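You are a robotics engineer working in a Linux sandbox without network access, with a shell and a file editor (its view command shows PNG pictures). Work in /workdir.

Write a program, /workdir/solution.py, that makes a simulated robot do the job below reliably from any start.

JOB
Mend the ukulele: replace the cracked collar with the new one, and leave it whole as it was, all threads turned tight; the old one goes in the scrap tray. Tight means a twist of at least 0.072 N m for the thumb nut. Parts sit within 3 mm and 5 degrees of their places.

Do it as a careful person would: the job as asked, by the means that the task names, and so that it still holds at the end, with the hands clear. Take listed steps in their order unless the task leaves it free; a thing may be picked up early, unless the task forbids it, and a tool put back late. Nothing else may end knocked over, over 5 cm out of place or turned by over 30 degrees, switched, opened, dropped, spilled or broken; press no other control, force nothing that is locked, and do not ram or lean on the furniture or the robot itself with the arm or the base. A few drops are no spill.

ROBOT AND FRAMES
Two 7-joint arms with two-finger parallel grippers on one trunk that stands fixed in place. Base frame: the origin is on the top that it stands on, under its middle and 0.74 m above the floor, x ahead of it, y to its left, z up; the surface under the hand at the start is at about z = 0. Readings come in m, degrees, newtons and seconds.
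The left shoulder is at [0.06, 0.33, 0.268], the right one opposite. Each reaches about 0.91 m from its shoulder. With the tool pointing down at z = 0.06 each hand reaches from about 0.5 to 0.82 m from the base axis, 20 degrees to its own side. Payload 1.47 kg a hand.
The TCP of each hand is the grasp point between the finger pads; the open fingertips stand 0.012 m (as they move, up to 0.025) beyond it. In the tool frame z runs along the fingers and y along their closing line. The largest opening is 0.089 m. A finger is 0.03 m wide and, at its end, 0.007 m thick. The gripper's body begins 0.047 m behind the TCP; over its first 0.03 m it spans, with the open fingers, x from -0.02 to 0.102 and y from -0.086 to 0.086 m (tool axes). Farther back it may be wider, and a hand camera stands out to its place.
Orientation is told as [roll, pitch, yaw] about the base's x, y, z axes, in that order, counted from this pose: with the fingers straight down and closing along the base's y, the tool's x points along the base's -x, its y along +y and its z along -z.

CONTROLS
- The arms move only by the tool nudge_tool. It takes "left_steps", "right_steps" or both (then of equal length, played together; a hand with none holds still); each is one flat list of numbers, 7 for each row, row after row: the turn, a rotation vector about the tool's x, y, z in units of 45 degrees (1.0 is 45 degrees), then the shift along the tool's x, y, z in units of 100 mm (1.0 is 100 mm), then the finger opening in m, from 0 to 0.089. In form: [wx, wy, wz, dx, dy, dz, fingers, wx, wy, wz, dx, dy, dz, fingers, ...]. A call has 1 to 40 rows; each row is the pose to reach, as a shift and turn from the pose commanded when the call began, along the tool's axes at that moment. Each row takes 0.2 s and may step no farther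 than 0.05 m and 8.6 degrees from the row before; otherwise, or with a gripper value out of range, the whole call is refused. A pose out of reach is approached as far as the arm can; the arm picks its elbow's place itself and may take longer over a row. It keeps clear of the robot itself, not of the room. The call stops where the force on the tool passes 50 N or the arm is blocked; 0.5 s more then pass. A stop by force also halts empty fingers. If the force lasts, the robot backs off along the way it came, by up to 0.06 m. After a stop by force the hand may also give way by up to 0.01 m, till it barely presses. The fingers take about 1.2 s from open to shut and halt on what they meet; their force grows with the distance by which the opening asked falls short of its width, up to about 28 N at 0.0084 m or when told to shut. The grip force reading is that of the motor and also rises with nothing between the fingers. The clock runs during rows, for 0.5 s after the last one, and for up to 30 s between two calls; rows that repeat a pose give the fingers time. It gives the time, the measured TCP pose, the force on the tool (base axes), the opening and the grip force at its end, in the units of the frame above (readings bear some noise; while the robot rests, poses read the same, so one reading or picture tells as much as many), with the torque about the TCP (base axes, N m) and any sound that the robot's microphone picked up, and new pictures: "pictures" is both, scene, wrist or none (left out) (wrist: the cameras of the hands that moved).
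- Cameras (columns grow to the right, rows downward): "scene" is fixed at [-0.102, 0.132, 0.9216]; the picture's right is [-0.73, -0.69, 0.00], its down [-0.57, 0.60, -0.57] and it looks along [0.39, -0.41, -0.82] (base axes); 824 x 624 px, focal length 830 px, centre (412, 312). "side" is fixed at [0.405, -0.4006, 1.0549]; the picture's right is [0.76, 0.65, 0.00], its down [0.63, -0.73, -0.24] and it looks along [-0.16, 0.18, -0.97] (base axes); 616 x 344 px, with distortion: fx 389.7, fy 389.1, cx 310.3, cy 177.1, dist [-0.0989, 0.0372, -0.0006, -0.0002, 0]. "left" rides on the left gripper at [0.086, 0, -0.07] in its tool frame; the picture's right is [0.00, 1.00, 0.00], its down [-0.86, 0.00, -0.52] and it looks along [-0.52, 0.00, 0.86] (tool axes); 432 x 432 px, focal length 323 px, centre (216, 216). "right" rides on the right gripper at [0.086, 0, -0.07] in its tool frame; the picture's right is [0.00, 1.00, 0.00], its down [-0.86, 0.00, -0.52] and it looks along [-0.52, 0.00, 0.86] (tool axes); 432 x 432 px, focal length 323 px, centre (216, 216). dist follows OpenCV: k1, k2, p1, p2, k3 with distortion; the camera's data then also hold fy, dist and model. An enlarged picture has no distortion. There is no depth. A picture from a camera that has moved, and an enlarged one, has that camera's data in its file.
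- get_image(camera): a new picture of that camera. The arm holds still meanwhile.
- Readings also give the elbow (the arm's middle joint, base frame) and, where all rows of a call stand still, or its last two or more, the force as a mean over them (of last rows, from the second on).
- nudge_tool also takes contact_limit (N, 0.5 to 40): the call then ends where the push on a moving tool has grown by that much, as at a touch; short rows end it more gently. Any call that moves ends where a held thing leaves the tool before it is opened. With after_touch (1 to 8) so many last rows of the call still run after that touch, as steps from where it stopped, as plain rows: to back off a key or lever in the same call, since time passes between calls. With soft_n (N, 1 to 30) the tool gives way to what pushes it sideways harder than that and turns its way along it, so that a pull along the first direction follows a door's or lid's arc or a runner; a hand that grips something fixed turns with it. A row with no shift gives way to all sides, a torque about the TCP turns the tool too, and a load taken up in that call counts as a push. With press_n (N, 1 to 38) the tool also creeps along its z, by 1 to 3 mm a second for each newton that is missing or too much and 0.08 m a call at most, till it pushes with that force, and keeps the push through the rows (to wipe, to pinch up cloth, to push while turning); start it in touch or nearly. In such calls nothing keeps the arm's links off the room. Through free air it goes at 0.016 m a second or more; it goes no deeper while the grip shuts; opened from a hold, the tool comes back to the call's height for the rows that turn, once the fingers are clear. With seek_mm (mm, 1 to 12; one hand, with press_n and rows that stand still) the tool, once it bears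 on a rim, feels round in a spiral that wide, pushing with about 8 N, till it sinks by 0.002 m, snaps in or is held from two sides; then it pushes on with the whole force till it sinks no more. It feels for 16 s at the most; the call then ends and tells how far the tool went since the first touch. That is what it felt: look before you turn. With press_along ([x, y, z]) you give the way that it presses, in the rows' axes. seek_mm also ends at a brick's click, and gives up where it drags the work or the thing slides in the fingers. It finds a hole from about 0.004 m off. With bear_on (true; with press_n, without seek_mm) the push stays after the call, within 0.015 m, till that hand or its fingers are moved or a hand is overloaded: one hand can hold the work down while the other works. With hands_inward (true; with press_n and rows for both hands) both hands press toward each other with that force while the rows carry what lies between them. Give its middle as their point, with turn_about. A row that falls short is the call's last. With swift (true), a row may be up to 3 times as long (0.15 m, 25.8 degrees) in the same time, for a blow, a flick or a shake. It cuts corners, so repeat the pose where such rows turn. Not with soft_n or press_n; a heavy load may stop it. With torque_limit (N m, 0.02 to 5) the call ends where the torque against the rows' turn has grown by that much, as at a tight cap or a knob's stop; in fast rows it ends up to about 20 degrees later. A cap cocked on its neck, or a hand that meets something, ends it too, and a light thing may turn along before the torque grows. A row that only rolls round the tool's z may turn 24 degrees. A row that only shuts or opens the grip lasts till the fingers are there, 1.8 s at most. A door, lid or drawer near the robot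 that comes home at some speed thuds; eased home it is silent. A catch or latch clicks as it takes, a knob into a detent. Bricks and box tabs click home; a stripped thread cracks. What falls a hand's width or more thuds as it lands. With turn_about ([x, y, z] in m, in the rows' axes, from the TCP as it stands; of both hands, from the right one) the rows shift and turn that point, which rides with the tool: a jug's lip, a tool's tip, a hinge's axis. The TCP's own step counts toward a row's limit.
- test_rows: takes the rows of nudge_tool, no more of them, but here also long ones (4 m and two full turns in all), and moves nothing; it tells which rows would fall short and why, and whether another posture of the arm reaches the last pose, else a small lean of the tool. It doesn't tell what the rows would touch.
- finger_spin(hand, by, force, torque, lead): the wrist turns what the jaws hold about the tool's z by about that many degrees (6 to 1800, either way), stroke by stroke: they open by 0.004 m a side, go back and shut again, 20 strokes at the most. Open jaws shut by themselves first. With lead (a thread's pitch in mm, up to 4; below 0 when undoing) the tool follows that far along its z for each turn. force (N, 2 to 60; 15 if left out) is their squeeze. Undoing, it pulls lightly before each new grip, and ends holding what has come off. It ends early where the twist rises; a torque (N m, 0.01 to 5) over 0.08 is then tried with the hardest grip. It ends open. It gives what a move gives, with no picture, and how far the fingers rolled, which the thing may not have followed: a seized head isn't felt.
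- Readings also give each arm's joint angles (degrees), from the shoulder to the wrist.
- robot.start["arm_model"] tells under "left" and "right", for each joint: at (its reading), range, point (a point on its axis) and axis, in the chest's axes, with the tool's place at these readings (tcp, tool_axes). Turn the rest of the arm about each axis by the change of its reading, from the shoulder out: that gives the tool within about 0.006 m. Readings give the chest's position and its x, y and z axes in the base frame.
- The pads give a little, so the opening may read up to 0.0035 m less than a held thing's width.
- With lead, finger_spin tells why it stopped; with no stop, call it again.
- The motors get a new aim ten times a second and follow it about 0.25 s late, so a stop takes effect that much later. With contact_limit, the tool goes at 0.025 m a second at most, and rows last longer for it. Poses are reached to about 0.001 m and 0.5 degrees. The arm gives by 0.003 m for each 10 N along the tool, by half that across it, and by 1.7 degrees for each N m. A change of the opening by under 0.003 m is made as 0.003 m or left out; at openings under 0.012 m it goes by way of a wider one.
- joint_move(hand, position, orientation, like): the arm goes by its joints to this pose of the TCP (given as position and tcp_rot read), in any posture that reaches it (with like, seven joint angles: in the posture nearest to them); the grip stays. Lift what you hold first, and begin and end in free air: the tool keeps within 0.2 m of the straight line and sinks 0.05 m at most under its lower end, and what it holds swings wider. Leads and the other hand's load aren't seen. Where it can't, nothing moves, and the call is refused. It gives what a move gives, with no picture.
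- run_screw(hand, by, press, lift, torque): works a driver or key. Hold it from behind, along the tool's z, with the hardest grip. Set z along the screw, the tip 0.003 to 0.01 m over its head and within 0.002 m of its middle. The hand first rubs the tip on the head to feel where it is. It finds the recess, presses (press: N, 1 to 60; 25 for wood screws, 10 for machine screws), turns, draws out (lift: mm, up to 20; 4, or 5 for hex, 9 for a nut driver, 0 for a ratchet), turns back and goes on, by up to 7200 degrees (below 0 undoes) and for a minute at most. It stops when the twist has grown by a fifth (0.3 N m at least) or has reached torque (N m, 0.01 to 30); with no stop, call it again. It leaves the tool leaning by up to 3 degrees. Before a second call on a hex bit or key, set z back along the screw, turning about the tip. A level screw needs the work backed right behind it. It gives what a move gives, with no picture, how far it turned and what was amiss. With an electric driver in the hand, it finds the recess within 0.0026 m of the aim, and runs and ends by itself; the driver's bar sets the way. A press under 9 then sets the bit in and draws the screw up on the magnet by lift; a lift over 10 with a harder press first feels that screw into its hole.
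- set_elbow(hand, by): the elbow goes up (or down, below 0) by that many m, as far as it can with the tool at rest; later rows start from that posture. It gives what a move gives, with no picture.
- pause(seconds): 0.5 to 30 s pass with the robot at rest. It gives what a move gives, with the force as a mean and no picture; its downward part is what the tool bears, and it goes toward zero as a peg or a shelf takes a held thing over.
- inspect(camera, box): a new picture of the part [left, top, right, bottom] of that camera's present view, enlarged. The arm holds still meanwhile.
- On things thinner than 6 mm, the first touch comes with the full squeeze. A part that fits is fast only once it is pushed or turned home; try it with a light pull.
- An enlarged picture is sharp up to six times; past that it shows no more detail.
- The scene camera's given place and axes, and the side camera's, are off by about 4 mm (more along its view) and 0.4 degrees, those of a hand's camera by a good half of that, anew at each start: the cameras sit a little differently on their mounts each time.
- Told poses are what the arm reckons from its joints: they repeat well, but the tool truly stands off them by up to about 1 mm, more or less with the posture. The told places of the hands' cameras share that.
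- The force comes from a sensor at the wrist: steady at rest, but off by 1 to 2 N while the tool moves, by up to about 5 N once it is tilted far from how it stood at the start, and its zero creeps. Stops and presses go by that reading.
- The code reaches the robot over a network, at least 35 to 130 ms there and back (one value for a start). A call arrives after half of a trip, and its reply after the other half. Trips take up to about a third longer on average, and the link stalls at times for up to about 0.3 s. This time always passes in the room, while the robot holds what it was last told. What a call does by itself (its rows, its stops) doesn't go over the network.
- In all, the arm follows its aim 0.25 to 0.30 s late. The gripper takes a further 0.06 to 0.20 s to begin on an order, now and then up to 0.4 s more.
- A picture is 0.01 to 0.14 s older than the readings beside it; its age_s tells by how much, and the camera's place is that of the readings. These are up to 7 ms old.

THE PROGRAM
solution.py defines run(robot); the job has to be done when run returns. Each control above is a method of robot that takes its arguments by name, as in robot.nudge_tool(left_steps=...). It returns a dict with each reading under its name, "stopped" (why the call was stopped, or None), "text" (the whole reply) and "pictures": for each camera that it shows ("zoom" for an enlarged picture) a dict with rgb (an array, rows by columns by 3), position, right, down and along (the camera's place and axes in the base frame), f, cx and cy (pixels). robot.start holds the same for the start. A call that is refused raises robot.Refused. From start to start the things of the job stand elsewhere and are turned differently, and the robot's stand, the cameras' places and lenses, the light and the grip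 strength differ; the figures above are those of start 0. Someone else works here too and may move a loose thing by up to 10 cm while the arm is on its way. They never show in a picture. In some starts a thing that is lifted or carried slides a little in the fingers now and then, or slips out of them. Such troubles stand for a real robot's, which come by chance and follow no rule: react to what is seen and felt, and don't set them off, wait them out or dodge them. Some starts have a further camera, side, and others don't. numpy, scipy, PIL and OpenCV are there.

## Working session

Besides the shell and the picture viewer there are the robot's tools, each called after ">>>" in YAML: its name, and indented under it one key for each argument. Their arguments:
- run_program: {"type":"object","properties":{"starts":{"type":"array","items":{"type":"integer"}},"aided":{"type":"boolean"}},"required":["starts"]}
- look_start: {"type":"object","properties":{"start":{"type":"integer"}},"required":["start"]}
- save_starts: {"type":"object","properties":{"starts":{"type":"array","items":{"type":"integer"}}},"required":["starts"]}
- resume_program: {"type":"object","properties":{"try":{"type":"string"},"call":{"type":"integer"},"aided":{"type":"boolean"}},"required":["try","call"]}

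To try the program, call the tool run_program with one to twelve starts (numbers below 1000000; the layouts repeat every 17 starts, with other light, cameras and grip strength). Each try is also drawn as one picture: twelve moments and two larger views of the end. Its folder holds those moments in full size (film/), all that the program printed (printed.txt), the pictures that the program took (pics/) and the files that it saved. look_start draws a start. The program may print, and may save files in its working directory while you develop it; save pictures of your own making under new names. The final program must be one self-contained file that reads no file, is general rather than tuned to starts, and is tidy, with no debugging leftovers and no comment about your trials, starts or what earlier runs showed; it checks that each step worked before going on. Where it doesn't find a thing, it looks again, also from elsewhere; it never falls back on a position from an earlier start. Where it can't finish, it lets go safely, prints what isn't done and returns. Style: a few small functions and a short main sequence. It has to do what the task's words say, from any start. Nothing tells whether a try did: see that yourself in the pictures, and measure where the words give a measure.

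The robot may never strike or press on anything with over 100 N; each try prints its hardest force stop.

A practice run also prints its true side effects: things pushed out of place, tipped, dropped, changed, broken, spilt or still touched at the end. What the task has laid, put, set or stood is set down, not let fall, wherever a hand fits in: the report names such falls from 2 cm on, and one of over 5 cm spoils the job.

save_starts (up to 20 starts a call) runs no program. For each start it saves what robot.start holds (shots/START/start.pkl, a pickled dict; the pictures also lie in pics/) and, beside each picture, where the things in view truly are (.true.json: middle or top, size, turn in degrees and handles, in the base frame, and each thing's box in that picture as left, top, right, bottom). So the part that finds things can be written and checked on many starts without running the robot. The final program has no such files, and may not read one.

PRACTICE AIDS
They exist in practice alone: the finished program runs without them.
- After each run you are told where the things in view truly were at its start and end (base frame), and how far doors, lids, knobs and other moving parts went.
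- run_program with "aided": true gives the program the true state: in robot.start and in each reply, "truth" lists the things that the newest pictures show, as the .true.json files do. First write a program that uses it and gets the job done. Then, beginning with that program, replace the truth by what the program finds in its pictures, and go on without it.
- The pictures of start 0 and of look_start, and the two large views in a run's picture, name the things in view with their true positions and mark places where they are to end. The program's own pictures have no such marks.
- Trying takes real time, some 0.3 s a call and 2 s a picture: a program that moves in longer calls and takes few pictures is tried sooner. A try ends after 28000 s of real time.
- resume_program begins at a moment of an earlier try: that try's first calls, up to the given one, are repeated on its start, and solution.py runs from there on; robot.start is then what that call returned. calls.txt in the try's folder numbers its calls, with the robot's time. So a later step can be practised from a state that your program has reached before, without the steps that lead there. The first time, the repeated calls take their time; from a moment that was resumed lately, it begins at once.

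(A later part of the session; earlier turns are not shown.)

```bash
cd /workdir && sed -n '/lay_aside peg button/,$p' runs/021_start17/log.txt | cut -c1-190 | grep -v " J \["; grep parked runs/021_start17/log.txt
```

```text
 255.8 #61 lay_aside peg button
 258.1 #64 best_yaw [210.0, -80.0, 0.0]
 258.1    yaw 330
 258.1 #65 take peg button
 260.9   #68 [17] sight peg button  True 0.87 [293.2, -170.7, 60.9] yaw 0.1 tilt 0.0 
 265.9   #70 [18] sight peg button  True 0.82 [293.2, -171.1, 61.2] yaw 0.2 tilt 0.0 
 271.7 #71 nudge_tool {'contact_limit': 5}  [293.8, -171.0, 80.2] [-0.1, 0.0, 0.2] gap 0.0304 F [0.1, 0.2, -0.4] 
 275.1 #73 put peg button [210.0, -80.0, 8.5]
 278.1   #77 [19] sight peg button held True 0.78 [209.6, -80.3, 40.7] yaw 150.1 tilt 0.3 [0.4, -0.3, -5.8]
 286.3 #79 nudge_tool {'contact_limit': 3}  [211.1, -80.2, 28.5] [-0.4, 0.1, -30.0] gap 0.0124 F [-0.4, 0.6, 0.4] stopped in row 14 (left hand): the force on the tool changed
 289.1   #82 [20] sight peg button  True 0.93 [210.0, -79.7, 8.5] yaw 149.5 tilt 0.0 
 292.7 #83 scrap cracked collar
 294.8 #86 best_yaw [93.8, -136.0, 4.0]
 294.8    yaw 15
 294.8 #87 take cracked collar
 297.3   #90 [22] sight cracked collar  True 0.73 [293.8, -171.2, 47.3] yaw -0.9 tilt 0.0 
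 298.9   #92 [23] sight cracked collar  True 0.7 [293.4, -171.1, 47.1] yaw -1.7 tilt 0.0 
 301.3 #93 nudge_tool {'contact_limit': 5}  [293.4, -171.1, 70.4] [-0.1, 0.0, -0.4] gap 0.0357 F [-0.3, 0.4, -0.2] 
 304.9 #95 put cracked collar [93.8, -136.0, 9.0]
 308.3   #99 [24] sight cracked collar held True 0.84 [93.7, -135.4, 38.3] yaw 1.6 tilt 0.5 [-0.1, 0.3, -2.5]
 312.9 #101 nudge_tool {'contact_limit': 3}  [93.6, -136.3, 32.2] [-0.4, -0.4, 15.1] gap 0.0176 F [-0.2, 0.6, 0.1] stopped in row 13 (left hand): the force on the tool changed
 315.8   #104 [25] sight cracked collar  True 0.86 [93.9, -136.2, 8.8] yaw 0.2 tilt 0.0 
 319.9 #108 put_on new collar
 319.9 #108 take new collar
 319.9 #108 search new collar
 321.1   #112 [28] sight new collar  True 0.92 [323.8, 44.5, 7.2] yaw -0.2 tilt 0.0 
 321.1 #112 best_yaw [323.8, 44.5, 7.2]
 321.1    yaw 0
 324.0   #116 [29] sight new collar  True 0.92 [322.4, 44.3, 8.4] yaw 2.3 tilt 0.0 
 325.7   #118 [30] sight new collar  True 0.93 [322.4, 44.2, 9.1] yaw 1.1 tilt 0.0 
 328.0 #119 nudge_tool {'contact_limit': 5}  [322.1, 44.6, 32.0] [-0.1, 0.0, 0.0] gap 0.0357 F [-0.1, 0.3, -0.1] 
 332.4 #121 put new collar [293.5, -171.0, 46.7]
 335.5   #125 [31] sight new collar held True 0.75 [293.3, -170.8, 95.4] yaw -2.4 tilt 0.3 [0.1, -0.2, -2.2]
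 342.2 #127 nudge_tool {'contact_limit': 3}  [294.0, -171.1, 70.0] [-0.1, 0.0, 0.0] gap 0.0164 F [-0.4, 0.7, 0.4] stopped in row 23 (left hand): the force on the tool changed
 345.1   #130 [32] sight new collar  True 0.8 [293.7, -171.2, 47.4] yaw -3.6 tilt 0.0 
 346.5 #131 put_on peg button
 346.5 #131 take peg button
 346.5 #131 search peg button
 348.8   #135 [34] sight peg button  True 0.81 [210.9, -79.7, 8.0] yaw 150.3 tilt 0.0 
 348.8 #135 best_yaw [210.9, -79.7, 8.0]
 348.8    yaw 330
 354.4   #139 [35] sight peg button  True 0.94 [209.9, -79.4, 8.1] yaw 149.6 tilt 0.0 
 357.8   #141 [36] sight peg button  True 0.93 [210.0, -79.6, 8.5] yaw 149.3 tilt 0.0 
 363.4 #142 nudge_tool {'contact_limit': 5}  [210.4, -79.6, 27.7] [-0.3, -0.1, -30.5] gap 0.0304 F [-0.2, 0.7, -0.2] 
 367.9 #144 put peg button [293.5, -171.0, 60.2]
 370.6   #148 [37] sight peg button held True 0.71 [294.0, -171.0, 98.7] yaw -0.5 tilt 0.5 [0.2, 0.1, -6.4]
 378.9 #150 nudge_tool {'contact_limit': 3}  [293.9, -171.1, 79.5] [-0.3, -0.1, -0.4] gap 0.0124 F [-0.4, 0.3, 0.5] stopped in row 17 (left hand): the force on the tool changed
 381.5   #153 [38] sight peg button  True 0.82 [293.4, -171.3, 60.8] yaw -0.5 tilt 0.0 
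 385.1 #154 put_on thumb nut
 385.1 #154 take thumb nut
 385.1 #154 search thumb nut
 387.4   #158 [40] sight thumb nut  True 0.93 [210.0, -191.9, -0.3] yaw 15.6 tilt 0.0 
 387.4 #158 best_yaw [210.0, -191.9, -0.3]
 387.4    yaw 46
 390.5   #162 [41] sight thumb nut  True 0.92 [210.8, -189.7, 3.1] yaw 9.5 tilt 0.0 
 392.3   #164 [42] sight thumb nut  True 0.89 [210.6, -189.0, 3.0] yaw 12.5 tilt 0.0 
 394.9 #165 nudge_tool {'contact_limit': 5}  [210.7, -189.6, 28.7] [0.0, 0.3, 45.4] gap 0.0315 F [-0.2, 0.4, 0.1] 
 399.4 #167 put thumb nut [293.5, -171.0, 77.7]
 402.5   #171 [43] sight thumb nut held True 0.8 [293.1, -171.0, 95.1] yaw -2.2 tilt 0.9 [0.8, 0.1, -1.7]
 406.0 #173 nudge_tool {'contact_limit': 3}  [294.4, -170.4, 101.7] [-1.1, 0.4, -0.3] gap 0.0137 F [-0.2, 0.5, 0.3] stopped in row 6 (left hand): the force on the tool changed 
 408.8   #176 [44] sight thumb nut  True 0.82 [293.3, -170.9, 77.7] yaw 22.3 tilt 0.0 
 410.6 #177 tighten thumb nut
 411.6   #179 [45] sight thumb nut  True 0.8 [293.3, -170.8, 77.5] yaw 29.1 tilt 0.0 
 462.9 #181 finger_spin {'hand': 'left', 'by': 720, 'lead': 0.7, 'force': 20, 'torque': 0.115} 720.0 [294.0, -171.0, 100.0] [-0.4, 0.2, -0.6] gap 0.0204 F [0.0, 0.6, 0.3] 
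 462.9   #182 [46] sight thumb nut  True 0.8 [293.4, -171.0, 76.2] yaw 0.6 tilt 0.0 
 513.3 #184 finger_spin {'hand': 'left', 'by': 720, 'lead': 0.7, 'force': 20, 'torque': 0.115} 720.0 [293.6, -171.4, 98.8] [0.8, 0.2, -1.3] gap 0.0216 F [-0.1, 0.8, 0.0] 
 513.3   #185 [47] sight thumb nut  True 0.77 [293.5, -171.1, 74.7] yaw 0.8 tilt 0.0 
 563.2 #187 finger_spin {'hand': 'left', 'by': 720, 'lead': 0.7, 'force': 20, 'torque': 0.115} 720.0 [294.1, -171.0, 96.5] [-0.4, -0.5, -1.3] gap 0.0216 F [0.0, 0.8, -0.2] 
 563.2   #188 [48] sight thumb nut  True 0.81 [293.4, -170.9, 73.3] yaw 22.1 tilt 0.0 
 576.8 #190 finger_spin {'hand': 'left', 'by': 720, 'lead': 0.7, 'force': 20, 'torque': 0.115} 2.0 [293.4, -170.9, 98.0] [-0.1, 0.1, -12.2] gap 0.0216 F [-0.1, 0.5, 0.0] the twist at the wri
 579.6   #193 [49] sight thumb nut  True 0.82 [293.2, -171.0, 73.4] yaw 17.5 tilt 0.0 
 579.6   #194 [50] sight peg button  False 0.71 [291.0, -171.0, 64.9] yaw 0.5 tilt 0.0 
 583.6 END
   3.1 parked [-141.5, 30.0, 106.6, 99.7, -28.7, 89.6, 112.4] None
```

```bash
cd /workdir; ls; wc -l src/*.py; cat build.sh; cat src/a_head.py src/b_parts.py src/c_fit.py
```

```text
__pycache__
build.sh
clean.py
dev.py
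dims.py
dims2.py
ex1.py
ex10.py
ex11.py
ex12.py
ex2.py
ex3.py
ex4.py
ex5.py
ex6.py
ex7.py
ex8.py
ex9.py
fit0.py
lib0.py
mont.py
pics
runs
shots
show.py
solution.py
src
start0
summ.py
t_col.py
t_find.py
t_fit.py
t_fit2.py
view
   53 src/a_head.py
   32 src/b_parts.py
   99 src/c_fit.py
   65 src/d_find.py
  100 src/e_hand.py
  124 src/f_look.py
  134 src/g_steps.py
  607 total
#!/bin/bash
cd /workdir; cat src/[a-z]_*.py > clean.py
if [ "$1" = clean ]; then cp clean.py solution.py; else cat clean.py dev.py > solution.py; fi
python3 -m py_compile solution.py && wc -l clean.py
"""Mends the ukulele: swaps the cracked collar of one tuning peg for the new one.

The left hand does the work and finds everything with its own camera. Lengths are in m and angles in degrees.
"""
from types import SimpleNamespace

import cv2
import numpy as np
from scipy.ndimage import map_coordinates
from scipy.optimize import least_squares
from scipy.spatial.transform import Rotation

UP = np.array([0.0, 0.0, 1.0])
TIP = 0.0255                 # the fingertips stand this far beyond the TCP when they are near shut
OPEN = 0.089
PEG_GRID = np.array([[x, y, 0] for x in (-0.021, 0.021) for y in (-0.0255, 0.0255)])   # across, along the neck
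NUT_LEVEL = 0.0735           # about the height of the nuts' middles
TRAY_FLOOR = 0.004
THREAD = 0.0045              # the nut rests this far above its seat before it is turned
SHOULDER = np.array([0.06, 0.33, 0.268])
TWIST = 0.115                # N m; tight is 0.072
VIEWS = [(0.29, -0.05), (0.37, -0.16), (0.35, 0.10), (0.22, -0.12)]   # where to look down from


class Trouble(Exception):
    """A step did not work."""


def turned(yaw, pitch=0.0):
    return Rotation.from_euler('yz', [pitch, yaw], degrees=True).as_matrix()


def tool(yaw, pitch=0.0):
    """The tool's axes with the fingers down."""
    return turned(yaw, pitch) @ np.diag([-1.0, 1.0, -1.0])


def heading(axes):
    return np.degrees(np.arctan2(-axes[0, 1], axes[1, 1]))


def wrap(angle, period=360):
    return (angle + period / 2) % period - period / 2


def at_height(point, z):
    return np.array([point[0], point[1], z])


def apart(a, b):
    """The level distance between points."""
    return np.linalg.norm((np.asarray(a) - b)[..., :2], axis=-1)


# ---------------------------------------------------------------- the parts' shapes

def ring(a, b, z, corners=32, power=2.0, phase=0.0):
    """A level loop with the half axes a and b at the height z, all given in mm."""
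    angle = (np.arange(corners) + phase) * 2 * np.pi / corners
    c, s = np.cos(angle), np.sin(angle)
    r = (abs(c) ** power + abs(s) ** power) ** (-1 / power)
    return np.column_stack([a * r * c, b * r * s, np.full(corners, z)]) / 1000


def lathe(corners, *profile):
    return [ring(r, r, z, corners) for r, z in profile]


class Part:
    """A part's shape about its middle, bore along z, and the pose at which it was last seen."""

    def __init__(self, name, colour, rings, bore, period):
        self.name, self.colour, self.rings, self.bore, self.period = name, colour, rings, bore, period
        self.body = np.vstack(rings)
        _, self.width, self.height = np.ptp(self.body, axis=0)
        self.centre, self.axes, self.seen, self.home = None, np.eye(3), False, None


def make_parts():
    collar = lathe(32, (7.32, 5), (8.9, 2.86), (8.9, -4.3), (8.39, -5)), ring(3.67, 3.67, 0), 1
    nut = lathe(12, (6.15, 4.5), (6.82, 3.4), (6.82, -3.75), (6.2, -4.5)), ring(2.33, 2.33, 0), 30
    button = [ring(11.5, 6.15, z, power=3.5) for z in (8.5, -8.5)], ring(4.95, 3.46, 0, 4, phase=0.5), 180
    return (Part('thumb nut', 'yellow', *nut), Part('peg button', 'black', *button),
            Part('cracked collar', 'yellow', *collar), Part('new collar', 'white', *collar))


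# ---------------------------------------------------------------- fitting a shape to a picture

def project(pic, points):
    d = points - pic['position']
    flat = np.stack([d @ pic['right'], d @ pic['down']], -1) / (d @ pic['along'])[..., None]
    return flat * pic['f'] + [pic['cx'], pic['cy']]


def unproject(pic, pixel, z):
    ray = pic['along'] * pic['f'] + pic['right'] * (pixel[0] - pic['cx']) + pic['down'] * (pixel[1] - pic['cy'])
    return pic['position'] + ray * (z - pic['position'][2]) / ray[2]


def scale(pic, point):
    """Pixels for each m at that point."""
    return pic['f'] / ((point - pic['position']) @ pic['along'])


def lookup(image, pixels):
    """The image's values at these pixels; zero outside it."""
    return map_coordinates(image, [pixels[..., 1] - 0.5, pixels[..., 0] - 0.5], order=1)


def edge_tensor(pic, blur):
    """The products xx, xy and yy of the colour gradient."""
    image = cv2.GaussianBlur(np.log(pic['rgb'].astype(np.float32) + 25), (0, 0), blur) * blur / 8
    gx, gy = cv2.Sobel(image, -1, 1, 0), cv2.Sobel(image, -1, 0, 1)
    return [(a * b).mean(-1) for a, b in ((gx, gx), (gx, gy), (gy, gy))]


def outline(pic, part, centre, axes):
    """Points on the part's visible edges, in its own axes, with their pixels and their normals in the picture."""
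    corners = project(pic, centre + part.body @ axes.T).astype(np.float32)
    loops = [part.body[cv2.convexHull(corners, returnPoints=False).ravel()]]
    sight = pic['position'] - centre
    facing = sight @ axes[:, 2] / np.linalg.norm(sight)
    if abs(facing) > 0.3:
        rim = part.rings[0 if facing > 0 else -1]
        loops += [rim, part.bore + UP * rim[0, 2]]
    points, ahead = [], []
    for loop in loops:
        loop = np.vstack([loop, loop[:1]])
        length = np.append(0, np.linalg.norm(np.diff(loop, axis=0), axis=1).cumsum())
        at = np.arange(0.0003, length[-1], 0.0006)
        for out, shift in ((points, 0), (ahead, -1e-5)):
            out.extend(np.column_stack([np.interp(at + shift, length, c) for c in loop.T]))
    pixels, further = (project(pic, centre + np.array(p) @ axes.T) for p in (points, ahead))
    normals = (further - pixels)[:, ::-1] * [1, -1]
    return np.array(points), pixels, normals / np.linalg.norm(normals, axis=1, keepdims=True)


def match(pic, part, poses, reach):
    """The best of these poses, each also shifted by up to reach: (score up to 1, centre, axes)."""
    size = scale(pic, poses[0][0])
    xx, xy, yy = edge_tensor(pic, max(1, 0.0003 * size))
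    cos2, sin2 = (np.pad(t / (xx + yy + 0.012 ** 2), 1) for t in (xx - yy, 2 * xy))
    steps = np.arange(-reach, reach + 1e-9, 0.0004) * size
    shifts = np.stack(np.meshgrid(steps, steps), -1).reshape(-1, 1, 2)
    found = []
    for centre, axes in poses:
        _, pixels, n = outline(pic, part, centre, axes)
        u, v = np.clip((pixels + shifts + 1).astype(int), 0, len(cos2) - 1).T
        score = ((n[:, 0] ** 2 - n[:, 1] ** 2) @ cos2[v, u] + 2 * n[:, 0] * n[:, 1] @ sin2[v, u]) / len(n)
        found.append((score.max(), unproject(pic, project(pic, centre) + shifts[score.argmax(), 0], centre[2]), axes))
    return max(found, key=lambda f: f[0])


def refine(pic, part, centre, axes, held):
    """Draws the part's outline onto the nearest edges. A held part may tilt, and the pads hide its flanks."""
    tensor, size = edge_tensor(pic, 1.3), scale(pic, centre)
    prior = np.array([5, 5, 5, *[0.3 if held else 500] * 2, 0.3])

    def moved(x):
        return centre + x[:3], Rotation.from_rotvec(x[3:]).as_matrix() @ axes

    def misfit(x):
        c, a = moved(x)
        return np.append(((project(pic, c + points @ a.T) - pixels) * n).sum(1) / size * 1000 - edge, x * prior)

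    for reach in (1.0, 0.7, 0.5, 0.35, 0.35):
        points, pixels, n = outline(pic, part, centre, axes)
        steps = np.linspace(-reach, reach, 31)
        xx, xy, yy = (lookup(t, pixels + steps[:, None, None] * n * size / 1000) for t in tensor)
        strength = xx * n[:, 0] ** 2 + 2 * xy * n[:, 0] * n[:, 1] + yy * n[:, 1] ** 2
        peak = strength.argmax(0)
        good = (peak % 30 > 0) & (strength.max(0) > 0.008 ** 2)
        if held:
            good &= abs(points @ axes.T @ pic['right']) < part.width / 2 - 0.0005
        points, pixels, n, edge = points[good], pixels[good], n[good], steps[peak[good]]
        centre, axes = moved(least_squares(misfit, np.zeros(6), loss='soft_l1', f_scale=0.05, x_scale='jac').x)
    return centre, axes


def fit(pic, part, poses, reach, held=False):
    """Finds the part near one of these poses: (score up to 1, centre, axes)."""
    _, centre, axes = match(pic, part, poses, reach)
    return match(pic, part, [refine(pic, part, centre, axes, held)], 0)
```

```bash
cd /workdir; cat src/d_find.py src/e_hand.py src/f_look.py
```

```text
# ---------------------------------------------------------------- finding things by colour

def tint(pic, colour):
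    """How strongly each pixel shows that colour, judged against the table's own."""
    r, g, b = np.moveaxis((pic['rgb'].astype(np.float32) + 4) / pic['table'], -1, 0)
    total = r + g + b
    return {'yellow': (g - b) / total, 'red': (r - g - 2 * np.maximum(g - b, 0)) / total,
            'white': np.log(np.minimum(r, b)), 'black': -np.log(np.maximum(r, b))}[colour]


def blobs(pic, colour, z):
    """How much each pixel looks like the middle of a small part of that colour at the height z."""
    size = scale(pic, UP * z + pic['position'] * [1, 1, 0])
    disc = cv2.getStructuringElement(cv2.MORPH_ELLIPSE, (int(0.028 * size) | 1,) * 2)
    small = cv2.morphologyEx(cv2.GaussianBlur(tint(pic, colour), (0, 0), 1), cv2.MORPH_TOPHAT, disc)
    return cv2.GaussianBlur(small, (0, 0), 0.005 * size) - cv2.GaussianBlur(small, (0, 0), 0.012 * size)


def peaks(image, count):
    """The pixels of the highest peaks."""
    v, u = np.nonzero(image == cv2.dilate(image, np.ones((11, 11))))
    return np.column_stack([u, v])[np.argsort(-image[v, u])[:count]] + 0.5


def guess_nuts(pic):
    """The four places in the pegs' pattern that look most like brass nuts."""
    brass = blobs(pic, 'yellow', NUT_LEVEL)
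    grids = np.array([unproject(pic, pixel, NUT_LEVEL) + (PEG_GRID - corner) @ turned(yaw).T
                      for pixel in peaks(brass, 12) for corner in PEG_GRID[:2] for yaw in range(0, 360, 3)])
    return grids[np.sqrt(lookup(brass, project(pic, grids)).clip(0)).sum(1).argmax()]


def scrap_tray(pic):
    """The middle of the red tray's floor, if all of the tray is in view."""
    red = (cv2.GaussianBlur(tint(pic, 'red'), (0, 0), 1) > 0.24).astype(np.uint8)
    for contour in cv2.findContours(red, cv2.RETR_EXTERNAL, cv2.CHAIN_APPROX_SIMPLE)[0]:
        middle, sides, _ = cv2.minAreaRect(contour)
        middle = unproject(pic, np.add(middle, 0.5), 0.015)
        if np.allclose(np.sort(sides) / scale(pic, middle), (0.075, 0.1), atol=0.01):
            return at_height(middle, TRAY_FLOOR)


def bare(pic, around=None):
    """The pixels of the bare table, and of the bare surface round that point."""
    xx, _, yy = edge_tensor(pic, 1.0)
    smooth = cv2.erode((xx + yy < 0.028 ** 2).astype(np.uint8), np.ones((3, 3)))
    areas = cv2.connectedComponents(smooth, connectivity=4)[1]
    keep = [np.bincount(areas[areas > 0]).argmax()]
    if around is not None:
        u, v = project(pic, around + ring(20, 20, 0)).astype(int).clip(0, len(areas) - 1).T
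        keep.append(np.bincount(areas[v, u], areas[v, u] > 0).argmax())
    return (np.isin(areas, keep) & (areas > 0)).astype(np.uint8)


def free_spot(pic, pegs):
    """A roomy place on the table, near the pegs but with them out of the gripper's way."""
    room = cv2.distanceTransform(np.pad(bare(pic), 1), cv2.DIST_L2, 5)
    spots = np.array([[x, y, 0] for x in np.arange(0.14, 0.42, 0.01) for y in np.arange(-0.3, 0.2, 0.01)])
    room = lookup(room, project(pic, spots) + 1) / scale(pic, spots[0])
    room *= apart(spots, SHOULDER * [1, -1, 1]) > 0.2
    way = apart(spots[:, None], pegs)
    merit = np.minimum(room, 0.055) + 0.3 * np.minimum(way.min(1), 0.095) - 0.1 * way[:, 0]
    return spots[merit.argmax()] if room[merit.argmax()] > 0.03 else None


# ---------------------------------------------------------------- the hand

class Hand:
    """The left hand. It is moved by the place of its fingertips and the tool's axes, both in the base frame."""

    def __init__(self, robot):
        self.robot, self.opening, self.load = robot, OPEN, None
        self.read(robot.start)
        self.first = robot.start['pictures']['left'], self.tips, self.axes
        self.camera_error, self.table = np.zeros(3), None

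    def read(self, reply):
        axes = Rotation.from_euler('xyz', reply['left_tcp_rot'], degrees=True).as_matrix() @ tool(0)
        tips = reply['left_position'] + TIP * axes[:, 2]
        if self.load:
            turn = axes @ self.axes.T
            self.load.centre, self.load.axes = tips + turn @ (self.load.centre - self.tips), turn @ self.load.axes
        self.aim = self.tips, self.axes = tips, axes
        self.gap, self.wrist = reply['left_finger_gap'], reply['left_joint angles'][6]
        return reply.get('stopped')

    def turn_to(self, tips, axes):
        """The turn about the upright that keeps the wrist joint in its range, and that joint's angle after it."""
        swing = np.degrees(np.arctan2(*(tips - SHOULDER)[1::-1]) - np.arctan2(*(self.tips - SHOULDER)[1::-1]))
        wrist = wrap(self.wrist + heading(axes) - heading(self.axes) - swing)
        return wrist - self.wrist + swing, wrist

    def path(self, start, end, step=0.04):
        """The poses along the straight way between two poses."""
        turn = self.turn_to(*end)[0] - self.turn_to(*start)[0]
        lean = Rotation.from_matrix(turned(-turn) @ end[1] @ start[1].T).as_rotvec(degrees=True)
        count = int(max(np.linalg.norm(end[0] - start[0]) / step, np.linalg.norm([turn, *lean]) / 8.5)) + 1
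        return [(start[0] + (end[0] - start[0]) * t,
                 turned(turn * t) @ Rotation.from_rotvec(lean * t, degrees=True).as_matrix() @ start[1])
                for t in np.append(np.arange(1, count + 1) / count, 1)]

    def rows(self, poses):
        (start, before), rows = self.aim, []
        for tips, axes in poses:
            turn = Rotation.from_matrix(before.T @ axes).as_rotvec(degrees=True) / 45
            if rows and turn @ rows[-1][:3] < -1:   # past half a turn
                turn *= 1 - 8 / np.linalg.norm(turn)
            rows.append([*turn, *before.T @ (tips - start - TIP * (axes - before)[:, 2]) * 10, self.opening])
        return np.ravel(rows).tolist()

    def way_to(self, tips, axes, *then):
        """A way there, and on through further poses, that the arm can take: direct, or turning at one end only."""
        for via in [], [(tips, self.aim[1])], [(self.aim[0], axes)]:
            way = [*via, (tips, axes), *then]
            poses = [pose for leg in zip([self.aim] + way, way) for pose in self.path(*leg)[::-3][::-1]]
            if 'fall short' not in self.robot.test_rows(left_steps=self.rows(poses))['text']:
                return way

    def reaches(self, tips, axes, z):
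        """Whether the hand can get over that place at the height z, and from there down to it."""
        return abs(self.turn_to(tips, axes)[1]) < 160 and self.way_to(at_height(tips, z), axes, (tips, axes))

    def travel(self, tips, axes, opening=None):
        way = self.way_to(tips, axes)
        if not way:
            raise Trouble('the hand cannot get there')
        for pose in way:
            self.move(*pose, opening)

    def move(self, tips=None, axes=None, opening=None, step=0.04, **feel):
        """Goes there in a straight line. With a limit or a press in feel it may end early; it tells if it did."""
        tips, axes = self.aim[0] if tips is None else tips, self.aim[1] if axes is None else axes
        self.opening = self.opening if opening is None else opening
        while len(poses := self.path(self.aim, (tips, axes), step)) > 40:
            self.move(*poses[25], step=step)
        stopped = self.read(self.robot.nudge_tool(left_steps=self.rows(poses), **feel))
        if self.load and self.gap < self.load.width / 2:
            lost, self.load = self.load, None
            lost.seen = False
            raise Trouble(f'the {lost.name} slipped out')
        if not feel and (stopped or np.linalg.norm(tips - self.tips) > 0.004):
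            raise Trouble(stopped or 'the hand fell short')
        if 'press_n' not in feel:
            self.aim = at_height(tips, self.tips[2]) if stopped else tips, axes
        return stopped

    def rise(self, z):
        self.move(at_height(self.aim[0], max(z, self.aim[0][2])))

    def look(self, point=None, half=0.024):
        """A picture from the hand's camera: all of its view, or enlarged round that point."""
        if point is None:
            pic = self.robot.get_image(camera='left')['pictures']['left']
            self.table = np.median(pic['rgb'], axis=(0, 1)).astype(np.float32) + 4
        else:
            pic, tips, axes = self.first
            point = tips + axes @ self.axes.T @ (point - self.tips) + axes @ self.camera_error
            middle = len(pic['rgb']) / 2
            half = np.clip(half * scale(pic, point), middle / 6, middle)
            u, v = project(pic, point).clip(half, 2 * middle - half)
            box = [int(u - half), int(v - half), int(u + half), int(v + half)]
            pic = self.robot.inspect(camera='left', box=box)['pictures']['zoom']
        return dict(pic, position=pic['position'] - self.axes @ self.camera_error, table=self.table)


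# ---------------------------------------------------------------- looking

def overviews(hand):
    """Pictures from straight above, each from another place."""
    for view in VIEWS:
        hand.travel(at_height(view, 0.31), tool(0, 31), None if hand.load else OPEN)
        yield hand.look()


def look_for(hand, what, finder):
    """What the finder makes of the first overview in which it finds anything, and that overview."""
    for pic in overviews(hand):
        found = finder(pic)
        if found is not None:
            return found, pic
    raise Trouble(f'I cannot find {what}')


def sight(hand, part, near=None, depths=(-0.003, 0, 0.003), least=0.55, pic=None):
    """Looks closely at where the part should be. Tells whether it is there, and if so notes its pose."""
    near = part.centre if near is None else near
    pic = pic or hand.look(near)
    poses = [(unproject(pic, project(pic, near), near[2] + depth), turned(yaw))
             for depth in depths for yaw in range(0, part.period, 10)]
    score, centre, axes = fit(pic, part, poses, 0.008, held=hand.load is part)
    inside = project(pic, centre + 0.75 * part.body @ axes.T)
    yellow = np.percentile(lookup(tint(pic, 'yellow'), inside), 70) > 0.1
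    part.seen = score > least and yellow == (part.colour == 'yellow')
    if part.seen:
        part.centre, part.axes = centre, axes
    return part.seen


def on_peg(peg, point):
    return apart(point, peg.top) < 0.005


def search(hand, peg, part):
    """Finds a loose part: where it was last, or else at any speck of its colour. Gives the overview."""
    def finder(pic):
        places = [unproject(pic, pixel, part.height / 2) for pixel in peaks(blobs(pic, part.colour, 0), 14)]
        if part.centre is not None:
            places.sort(key=lambda place: apart(place, part.centre))
        for place in [part.centre] * bool(part.seen) + places:
            depths = part.height / 2 - place[2] + np.array([0, 0.02, 0.042, 0.07])
            if sight(hand, part, place, depths) and apart(peg.others, part.centre).min() > 0.012:
                return part.centre
        part.seen = False

    return look_for(hand, f'the {part.name}', finder)[1]


def fit_nuts(hand, nut, guesses):
    """The middles of the four nuts and the picture that they are in; None if they are not there."""
    pic = hand.look(guesses.mean(0), 0.055)
    found = [nut.centre for guess in guesses if sight(hand, nut, guess, least=0.45, pic=pic)]
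    return (np.array(found), pic) if len(found) == 4 else None


def grid_yaw(nuts):
    """The direction across the headstock."""
    return np.angle((nuts @ [1, 1j, 0]) @ (PEG_GRID @ [1, -1j, 0]), deg=True)


def find_peg(hand, nut):
    """Finds the peg whose collar is yellowed and cracked, and the way to turn the hand for it."""
    (nuts, _), _ = look_for(hand, 'the pegs', lambda pic: fit_nuts(hand, nut, guess_nuts(pic)))
    for yaw in sorted(grid_yaw(nuts) + np.arange(4) * 90, key=lambda yaw: abs(wrap(yaw))):
        over = nuts.mean(0) + 0.04 * UP
        if not hand.reaches(over, tool(yaw), over[2]):
            continue
        hand.travel(over, tool(yaw))
        nuts, pic = fit_nuts(hand, nut, nuts) or (nuts, None)
        if pic:
            near_side = ring(8.5, 8.5, -25)[np.r_[-8:9]] @ tool(yaw).T * [1, 1, -1]
            yellow = lookup(tint(pic, 'yellow'), project(pic, nuts[:, None] + near_side)).mean(1)
            if np.diff(np.sort(yellow))[-1] > 0.06:
                k = yellow.argmax()
                outward = grid_yaw(nuts) + (180 if PEG_GRID[k, 0] > 0 else 0)
                for yaw in outward, outward + 180:
                    if hand.reaches(nuts[k], tool(yaw), over[2]):
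                        return SimpleNamespace(top=nuts[k] + UP * nut.height / 2, others=np.delete(nuts, k, 0), yaw=yaw)
    raise Trouble('I cannot make out a cracked collar within reach')


def measure_peg(hand, peg, nut):
    """Looks at the peg's nut from several sides and touches it. That places the peg and sets the camera right."""
    over, slopes, seen = peg.top + 0.016 * UP, [], []
    for yaw in peg.yaw + np.array([90, 180, 270, 0]):
        if hand.reaches(over, tool(yaw), over[2]):
            hand.travel(over, tool(yaw), 0.04)
            if sight(hand, nut, peg.top - UP * nut.height / 2):
                slopes.append(np.hstack([np.eye(3)[:, :2], hand.axes]))
                seen.append(nut.centre + UP * nut.height / 2)
    if len(seen) < 2:
        raise Trouble('I cannot see the thumb nut from two sides')
    hand.move(at_height(np.mean(seen, axis=0), over[2]), opening=0)
    if not hand.move(hand.aim[0] - 0.025 * UP, step=0.001, contact_limit=2):
        raise Trouble('I cannot feel the thumb nut')
    z = hand.tips[2] + 0.001   # shut fingers are that much shorter
    x = np.linalg.lstsq(np.vstack(slopes), np.ravel(seen - UP * z), rcond=None)[0]
    peg.top, hand.camera_error = at_height(x, z), hand.camera_error + x[2:]
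    peg.clear = peg.top[2] + 0.022
    hand.rise(peg.clear)


def best_yaw(hand, peg, pic, point, yaws=range(0, 360, 15)):
    """The turn of the hand, within reach, that leaves the fingers and the gripper's body the most room."""
    fingers = np.array([[x, y, 0] for x in np.linspace(-0.015, 0.015, 7) for y in (-0.027, -0.02, 0.02, 0.027)])
    body = np.array([[x, y, 0] for x in np.linspace(-0.03, 0.11, 15) for y in np.linspace(-0.09, 0.09, 19)])
    free = bare(pic, point)

    def room(yaw):
        at_fingers, at_body = (point + patch @ tool(yaw).T for patch in (fingers, body))
        over_pegs = apart(at_body[:, None], np.vstack([peg.top, peg.others])).min() < 0.012
        return (4 * lookup(free, project(pic, at_fingers)).mean() + lookup(free, project(pic, at_body)).mean()
                - over_pegs - abs(wrap(yaw - peg.yaw)) / 1000)

    for yaw in sorted(yaws, key=room, reverse=True):
        if hand.reaches(point, tool(yaw), peg.clear):
            return yaw
    raise Trouble('the hand cannot reach there')
```

```bash
cd /workdir; cat src/g_steps.py; cat dev.py; cat show.py summ.py
```

```text
# ---------------------------------------------------------------- handling

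def spin(hand, peg, nut, by, **more):
    """Turns the nut on its stud with the fingertips well above the button; tells why the turning stopped."""
    sight(hand, nut)
    z = max(nut.centre[2] + 0.0025, nut.home[2] + 0.004) - nut.height / 2
    hand.move(at_height(peg.top, z), tool(heading(hand.aim[1])), 0.026, step=0.005)
    return hand.read(hand.robot.finger_spin(hand='left', by=by, lead=float(np.copysign(0.7, by)), **more)) or ''


def unscrew(hand, peg, nut):
    for _ in range(6):
        if 'come off' in spin(hand, peg, nut, -720, force=30):
            hand.opening, nut.centre = 0, hand.tips + 0.002 * UP
            return
    raise Trouble('the thumb nut does not come off')


def take(hand, peg, part):
    """Finds the part, grips it and lifts it clear of the pegs."""
    if hand.load:
        return
    pic = None if part.seen and on_peg(peg, part.centre) else search(hand, peg, part)
    yaw = peg.yaw
    if not on_peg(peg, part.centre):
        ways = heading(part.axes) + np.arange(0, 360, 180 if part.period == 180 else 15)
        yaw = best_yaw(hand, peg, pic, part.centre, ways)
    hand.travel(at_height(part.centre, peg.clear), tool(yaw), part.width + 0.018)
    for close in False, True:
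        if close:
            hand.move(part.centre + 0.018 * UP, tool(yaw))
        if not sight(hand, part):
            raise Trouble(f'the {part.name} is no longer there')
        yaw += wrap(heading(part.axes) - yaw, 180) * (part.period == 180)
    if part.period == 30 and on_peg(peg, part.centre):
        unscrew(hand, peg, part)
    else:
        grasp = at_height(part.centre, max(part.centre[2] - part.height / 2, 0) + 0.0025)
        hand.move(grasp, tool(yaw), step=0.004, contact_limit=5)
        if hand.tips[2] > grasp[2] + 0.002:
            raise Trouble(f'something is in the way of the {part.name}')
        hand.move(opening=0)
    if abs(hand.gap - part.width) > 0.0035:
        hand.move(opening=part.width + 0.018)
        raise Trouble(f'the fingers missed the {part.name}')
    hand.load = part
    hand.move(at_height(hand.aim[0], peg.clear), step=0.01)


def put(hand, peg, part, goal, yaw):
    """Lines the held part up over the goal, lowers it till it bears, lets go and checks that it is there."""
    over = peg.top[2] if on_peg(peg, goal) else goal[2] + 0.012
    hand.travel(at_height(goal, peg.clear), tool(yaw))
    hand.move(at_height(goal, over + 0.015))
    sight(hand, part)
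    turn = turned(wrap(yaw - heading(part.axes), 180) * (part.period == 180) + heading(part.axes)) @ part.axes.T
    tips = goal - turn @ (part.centre - hand.tips)
    hand.move(tips + UP * (over + 0.004 + part.height / 2 - goal[2]), turn @ hand.axes)
    hand.move(tips - 0.003 * UP, step=0.002, contact_limit=3)
    if on_peg(peg, goal) and part.centre[2] > goal[2] + 0.0025:
        hand.move(press_n=8, seek_mm=3)
    if part.centre[2] > goal[2] + 0.0025:
        raise Trouble(f'the {part.name} does not go down')
    hand.load = None
    hand.move(opening=hand.gap + 0.012)
    hand.move(hand.aim[0] + 0.02 * UP, step=0.01)
    if not sight(hand, part) or np.linalg.norm(part.centre - goal) > (0.0025 if on_peg(peg, goal) else 0.01):
        raise Trouble(f'the {part.name} did not stay where it was put')
    hand.rise(peg.clear)


# ---------------------------------------------------------------- the steps

def lay_aside(hand, peg, part):
    spot, pic = look_for(hand, 'room on the table', lambda pic: free_spot(pic, np.vstack([peg.top, peg.others])))
    yaw = best_yaw(hand, peg, pic, spot)
    take(hand, peg, part)
    put(hand, peg, part, spot + UP * part.height / 2, yaw)


def scrap(hand, peg, part):
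    spot, pic = look_for(hand, 'the scrap tray', scrap_tray)
    yaw = best_yaw(hand, peg, pic, spot)
    take(hand, peg, part)
    put(hand, peg, part, spot + UP * part.height / 2, yaw)
    if apart(look_for(hand, 'the scrap tray', scrap_tray)[0], part.centre) > 0.022:
        raise Trouble(f'the {part.name} is not in the tray')


def put_on(hand, peg, part):
    take(hand, peg, part)
    put(hand, peg, part, part.home + UP * (THREAD if part.period == 30 else 0), peg.yaw)


def tighten(hand, peg, nut):
    hand.move(at_height(peg.top, peg.top[2] + 0.012), tool(peg.yaw), 0.03)
    for _ in range(6):
        if 'torque asked for' in spin(hand, peg, nut, 720, force=20, torque=TWIST):
            break
    else:
        raise Trouble('the thumb nut does not get tight')
    hand.rise(peg.top[2] + 0.012)
    hand.move(axes=tool(peg.yaw))
    if not sight(hand, nut) or nut.centre[2] > nut.home[2] + 0.0015:
        raise Trouble('the thumb nut is not down on the button')


def persist(step, hand, peg, part):
    """Does a step; after a mishap the hand rises and the step starts afresh."""
    for tries_left in range(4, -1, -1):
        try:
            return step(hand, peg, part)
        except Trouble as trouble:
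            if not tries_left:
                raise
            print(f'{trouble}; trying again')
            hand.rise(peg.clear)


def run(robot):
    hand, (nut, button, old, new) = Hand(robot), make_parts()
    robot.joint_move(hand='right', position=[0.32, -0.71, 0.35], orientation=[0, 0, 35], like=[-140, 31, 106, 99, -30, 91, 113])
    peg = find_peg(hand, nut)
    measure_peg(hand, peg, nut)
    level = peg.top
    for part in nut, button, old:
        part.centre = part.home = level - UP * part.height / 2
        part.seen, level = True, level - UP * part.height
    new.home = old.home
    for step, part in [(lay_aside, nut), (lay_aside, button), (scrap, old), (put_on, new), (put_on, button), (put_on, nut), (tighten, nut)]:
        persist(step, hand, peg, part)
    sight(hand, button, least=0.3)
    hand.rise(0.2)


# ===== development logging =====
import pickle as _pk, traceback as _tb, sys as _sys
_LOG = open('log.txt', 'w'); _SHOTS = []; _T = {}
def _log(*a): print(f"{_T.get('t', 0):6.1f}", *a, file=_LOG, flush=True)
def _mm(v): return np.round(np.asarray(v) * 1000, 1).tolist()
class _Proxy:
    def __init__(s, r): s._r = r; s.start = r.start; s.Refused = r.Refused; s.n = 0
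    def __getattr__(s, name):
        def call(**k):
            d = getattr(s._r, name)(**k); s.n += 1
            if 'time_s' in d: _T['t'] = d['time_s']
            if 'truth' in d and d['truth']: _T['truth'] = d['truth']
            rest = {a: b for a, b in k.items() if a != 'left_steps'}
            if name == 'finger_spin' or (name == 'nudge_tool' and (rest or d['stopped'])):
                _log(f'#{s.n}', name, rest, d.get('fingers rolled', ''), _mm(d['left_position']), d['left_tcp_rot'], 'gap', d['left_finger_gap'], 'F', d['left_force'], (d['stopped'] or '')[:60 if 'commanded' in (d['stopped'] or '') else 200])
            if name == 'joint_move': _log('parked', d.get('right_joint angles'), d['stopped'])
            if name == 'nudge_tool' and len(k['left_steps']) > 42 and not rest: _log(f'  #{s.n} J', np.round(d['left_joint angles']).astype(int).tolist(), _mm(d['left_position']), d['left_tcp_rot'], len(k['left_steps']) // 7)
            if name == 'test_rows' and 'fall short' in d['text']: _log('  test_rows', d['text'][:200].replace('\n', ' '))
            if name == 'nudge_tool' and ('out of reach' in d['text'] or 'sound' in d['text']): _log(f'#{s.n} TEXT', [l for l in d['text'].split('\n') if 'reach' in l or 'sound' in l])
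            _T['n'] = s.n
            return d
        return call
_look0 = Hand.look
def _look(self, point=None, **k):
    pic = _look0(self, point, **k) if 'half' not in k else _look0(self, point, k['half'])
    _SHOTS.append(dict(n=_T['n'], pic=pic, point=point, tips=self.tips, axes=self.axes, fits=[], truth=_T.get('truth')))
    return pic
Hand.look = lambda self, point=None, half=0.024: _look(self, point, half=half)
_fit0 = fit
def fit(pic, part, poses, reach, held=False):
    out = _fit0(pic, part, poses, reach, held); _T['fit'] = out
    _SHOTS[-1]['fits'].append((part.name, held, *out)); return out
_sight0 = sight
def sight(hand, part, *a, **k):
    ok = _sight0(hand, part, *a, **k); s, c, ax = _T['fit']
    _log(f"  #{_T['n']} [{len(_SHOTS) - 1}] sight", part.name, 'held' if hand.load is part else '', bool(ok), round(float(s), 2), _mm(c), 'yaw', round(heading(ax), 1), 'tilt', round(np.degrees(np.arccos(min(1, ax[2, 2]))), 1), _mm(hand.axes.T @ (c - hand.tips)) if hand.load is part else '')
    return ok
def _wrap(name):
    f = globals()[name]
    def g(*a, **k):
        _log(f"#{_T.get('n')}", name, *[x.name for x in a if isinstance(x, Part)], *[_mm(x) for x in a if isinstance(x, np.ndarray) and x.shape == (3,)])
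        try: out = f(*a, **k)
        except Trouble as e: _log('TROUBLE in', name, e); raise
        if name == 'best_yaw': _log('   yaw', round(float(out)))
        if name == 'measure_peg': _log('   peg', _mm(a[1].top), 'yaw', round(a[1].yaw, 1), 'cam', _mm(a[0].camera_error))
        return out
    globals()[name] = g
for _n in 'find_peg measure_peg search best_yaw lay_aside scrap put_on tighten take put set_upright screw_on'.split():
    if _n in globals(): _wrap(_n)
_run0 = run
def run(robot):
    try: _run0(_Proxy(robot))
    except BaseException: _log(_tb.format_exc()); print(_tb.format_exc()[-600:])
    finally:
        _log('END')
        for s in _SHOTS: s['pic'] = dict(s['pic'], rgb=cv2.imencode('.png', s['pic']['rgb'])[1])
        _pk.dump(_SHOTS, open('shots.pkl', 'wb'))
import sys,pickle,cv2,numpy as np
def sheet(items,out,cols,size):
    ims=[]
    for lab,rgb in items:
        im=cv2.resize(np.ascontiguousarray(rgb[...,::-1]),(size,size),interpolation=cv2.INTER_AREA); cv2.putText(im,lab,(2,12),0,0.42,(0,255,255),1); ims.append(im)
    while len(ims)%cols: ims.append(np.zeros_like(ims[0]))
    cv2.imwrite(out,np.vstack([np.hstack(ims[i:i+cols]) for i in range(0,len(ims),cols)]))
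if __name__=='__main__':
    tags=sys.argv[1].split(','); items=[]
    for r in sys.argv[2:]:
        S=pickle.load(open(r+'/shots.pkl','rb'))
        for t in tags:
            m=[s for s in S if s['tag']==t]
            items.append((r[-7:]+' '+t,m[-1]['pic']['rgb'] if m else np.zeros((9,9,3),np.uint8)))
    sheet(items,'view/m.png',len(tags),1800//len(tags))
import json,pickle,glob,sys
for i in (map(int,sys.argv[1:])):
    d=pickle.load(open(f'shots/{i}/start.pkl','rb'))
    th={}
    for f in glob.glob(f'shots/{i}/pics/*.true.json'):
        for t in json.load(open(f))['things']:
            p=t.get('centre',t.get('top'))
            th[(t['name'],tuple(p))]=t
    print('==',i,list(d['pictures']),'L',d['left_position'],d['left_tcp_rot'],'R',d['right_position'],d['right_tcp_rot'], 'cam',d['pictures']['scene']['position'])
    seen=set()
    for (n,p),t in sorted(th.items()):
        if n in('peg button','thumb nut') and n in seen: continue
        if n=='collar' and p[2]>0.03:
            if 'c' in seen: continue
            seen.add('c')
        seen.add(n)
        print('   ',n,p,t['size'],t['yaw'],t.get('foot_top_z',''))
```

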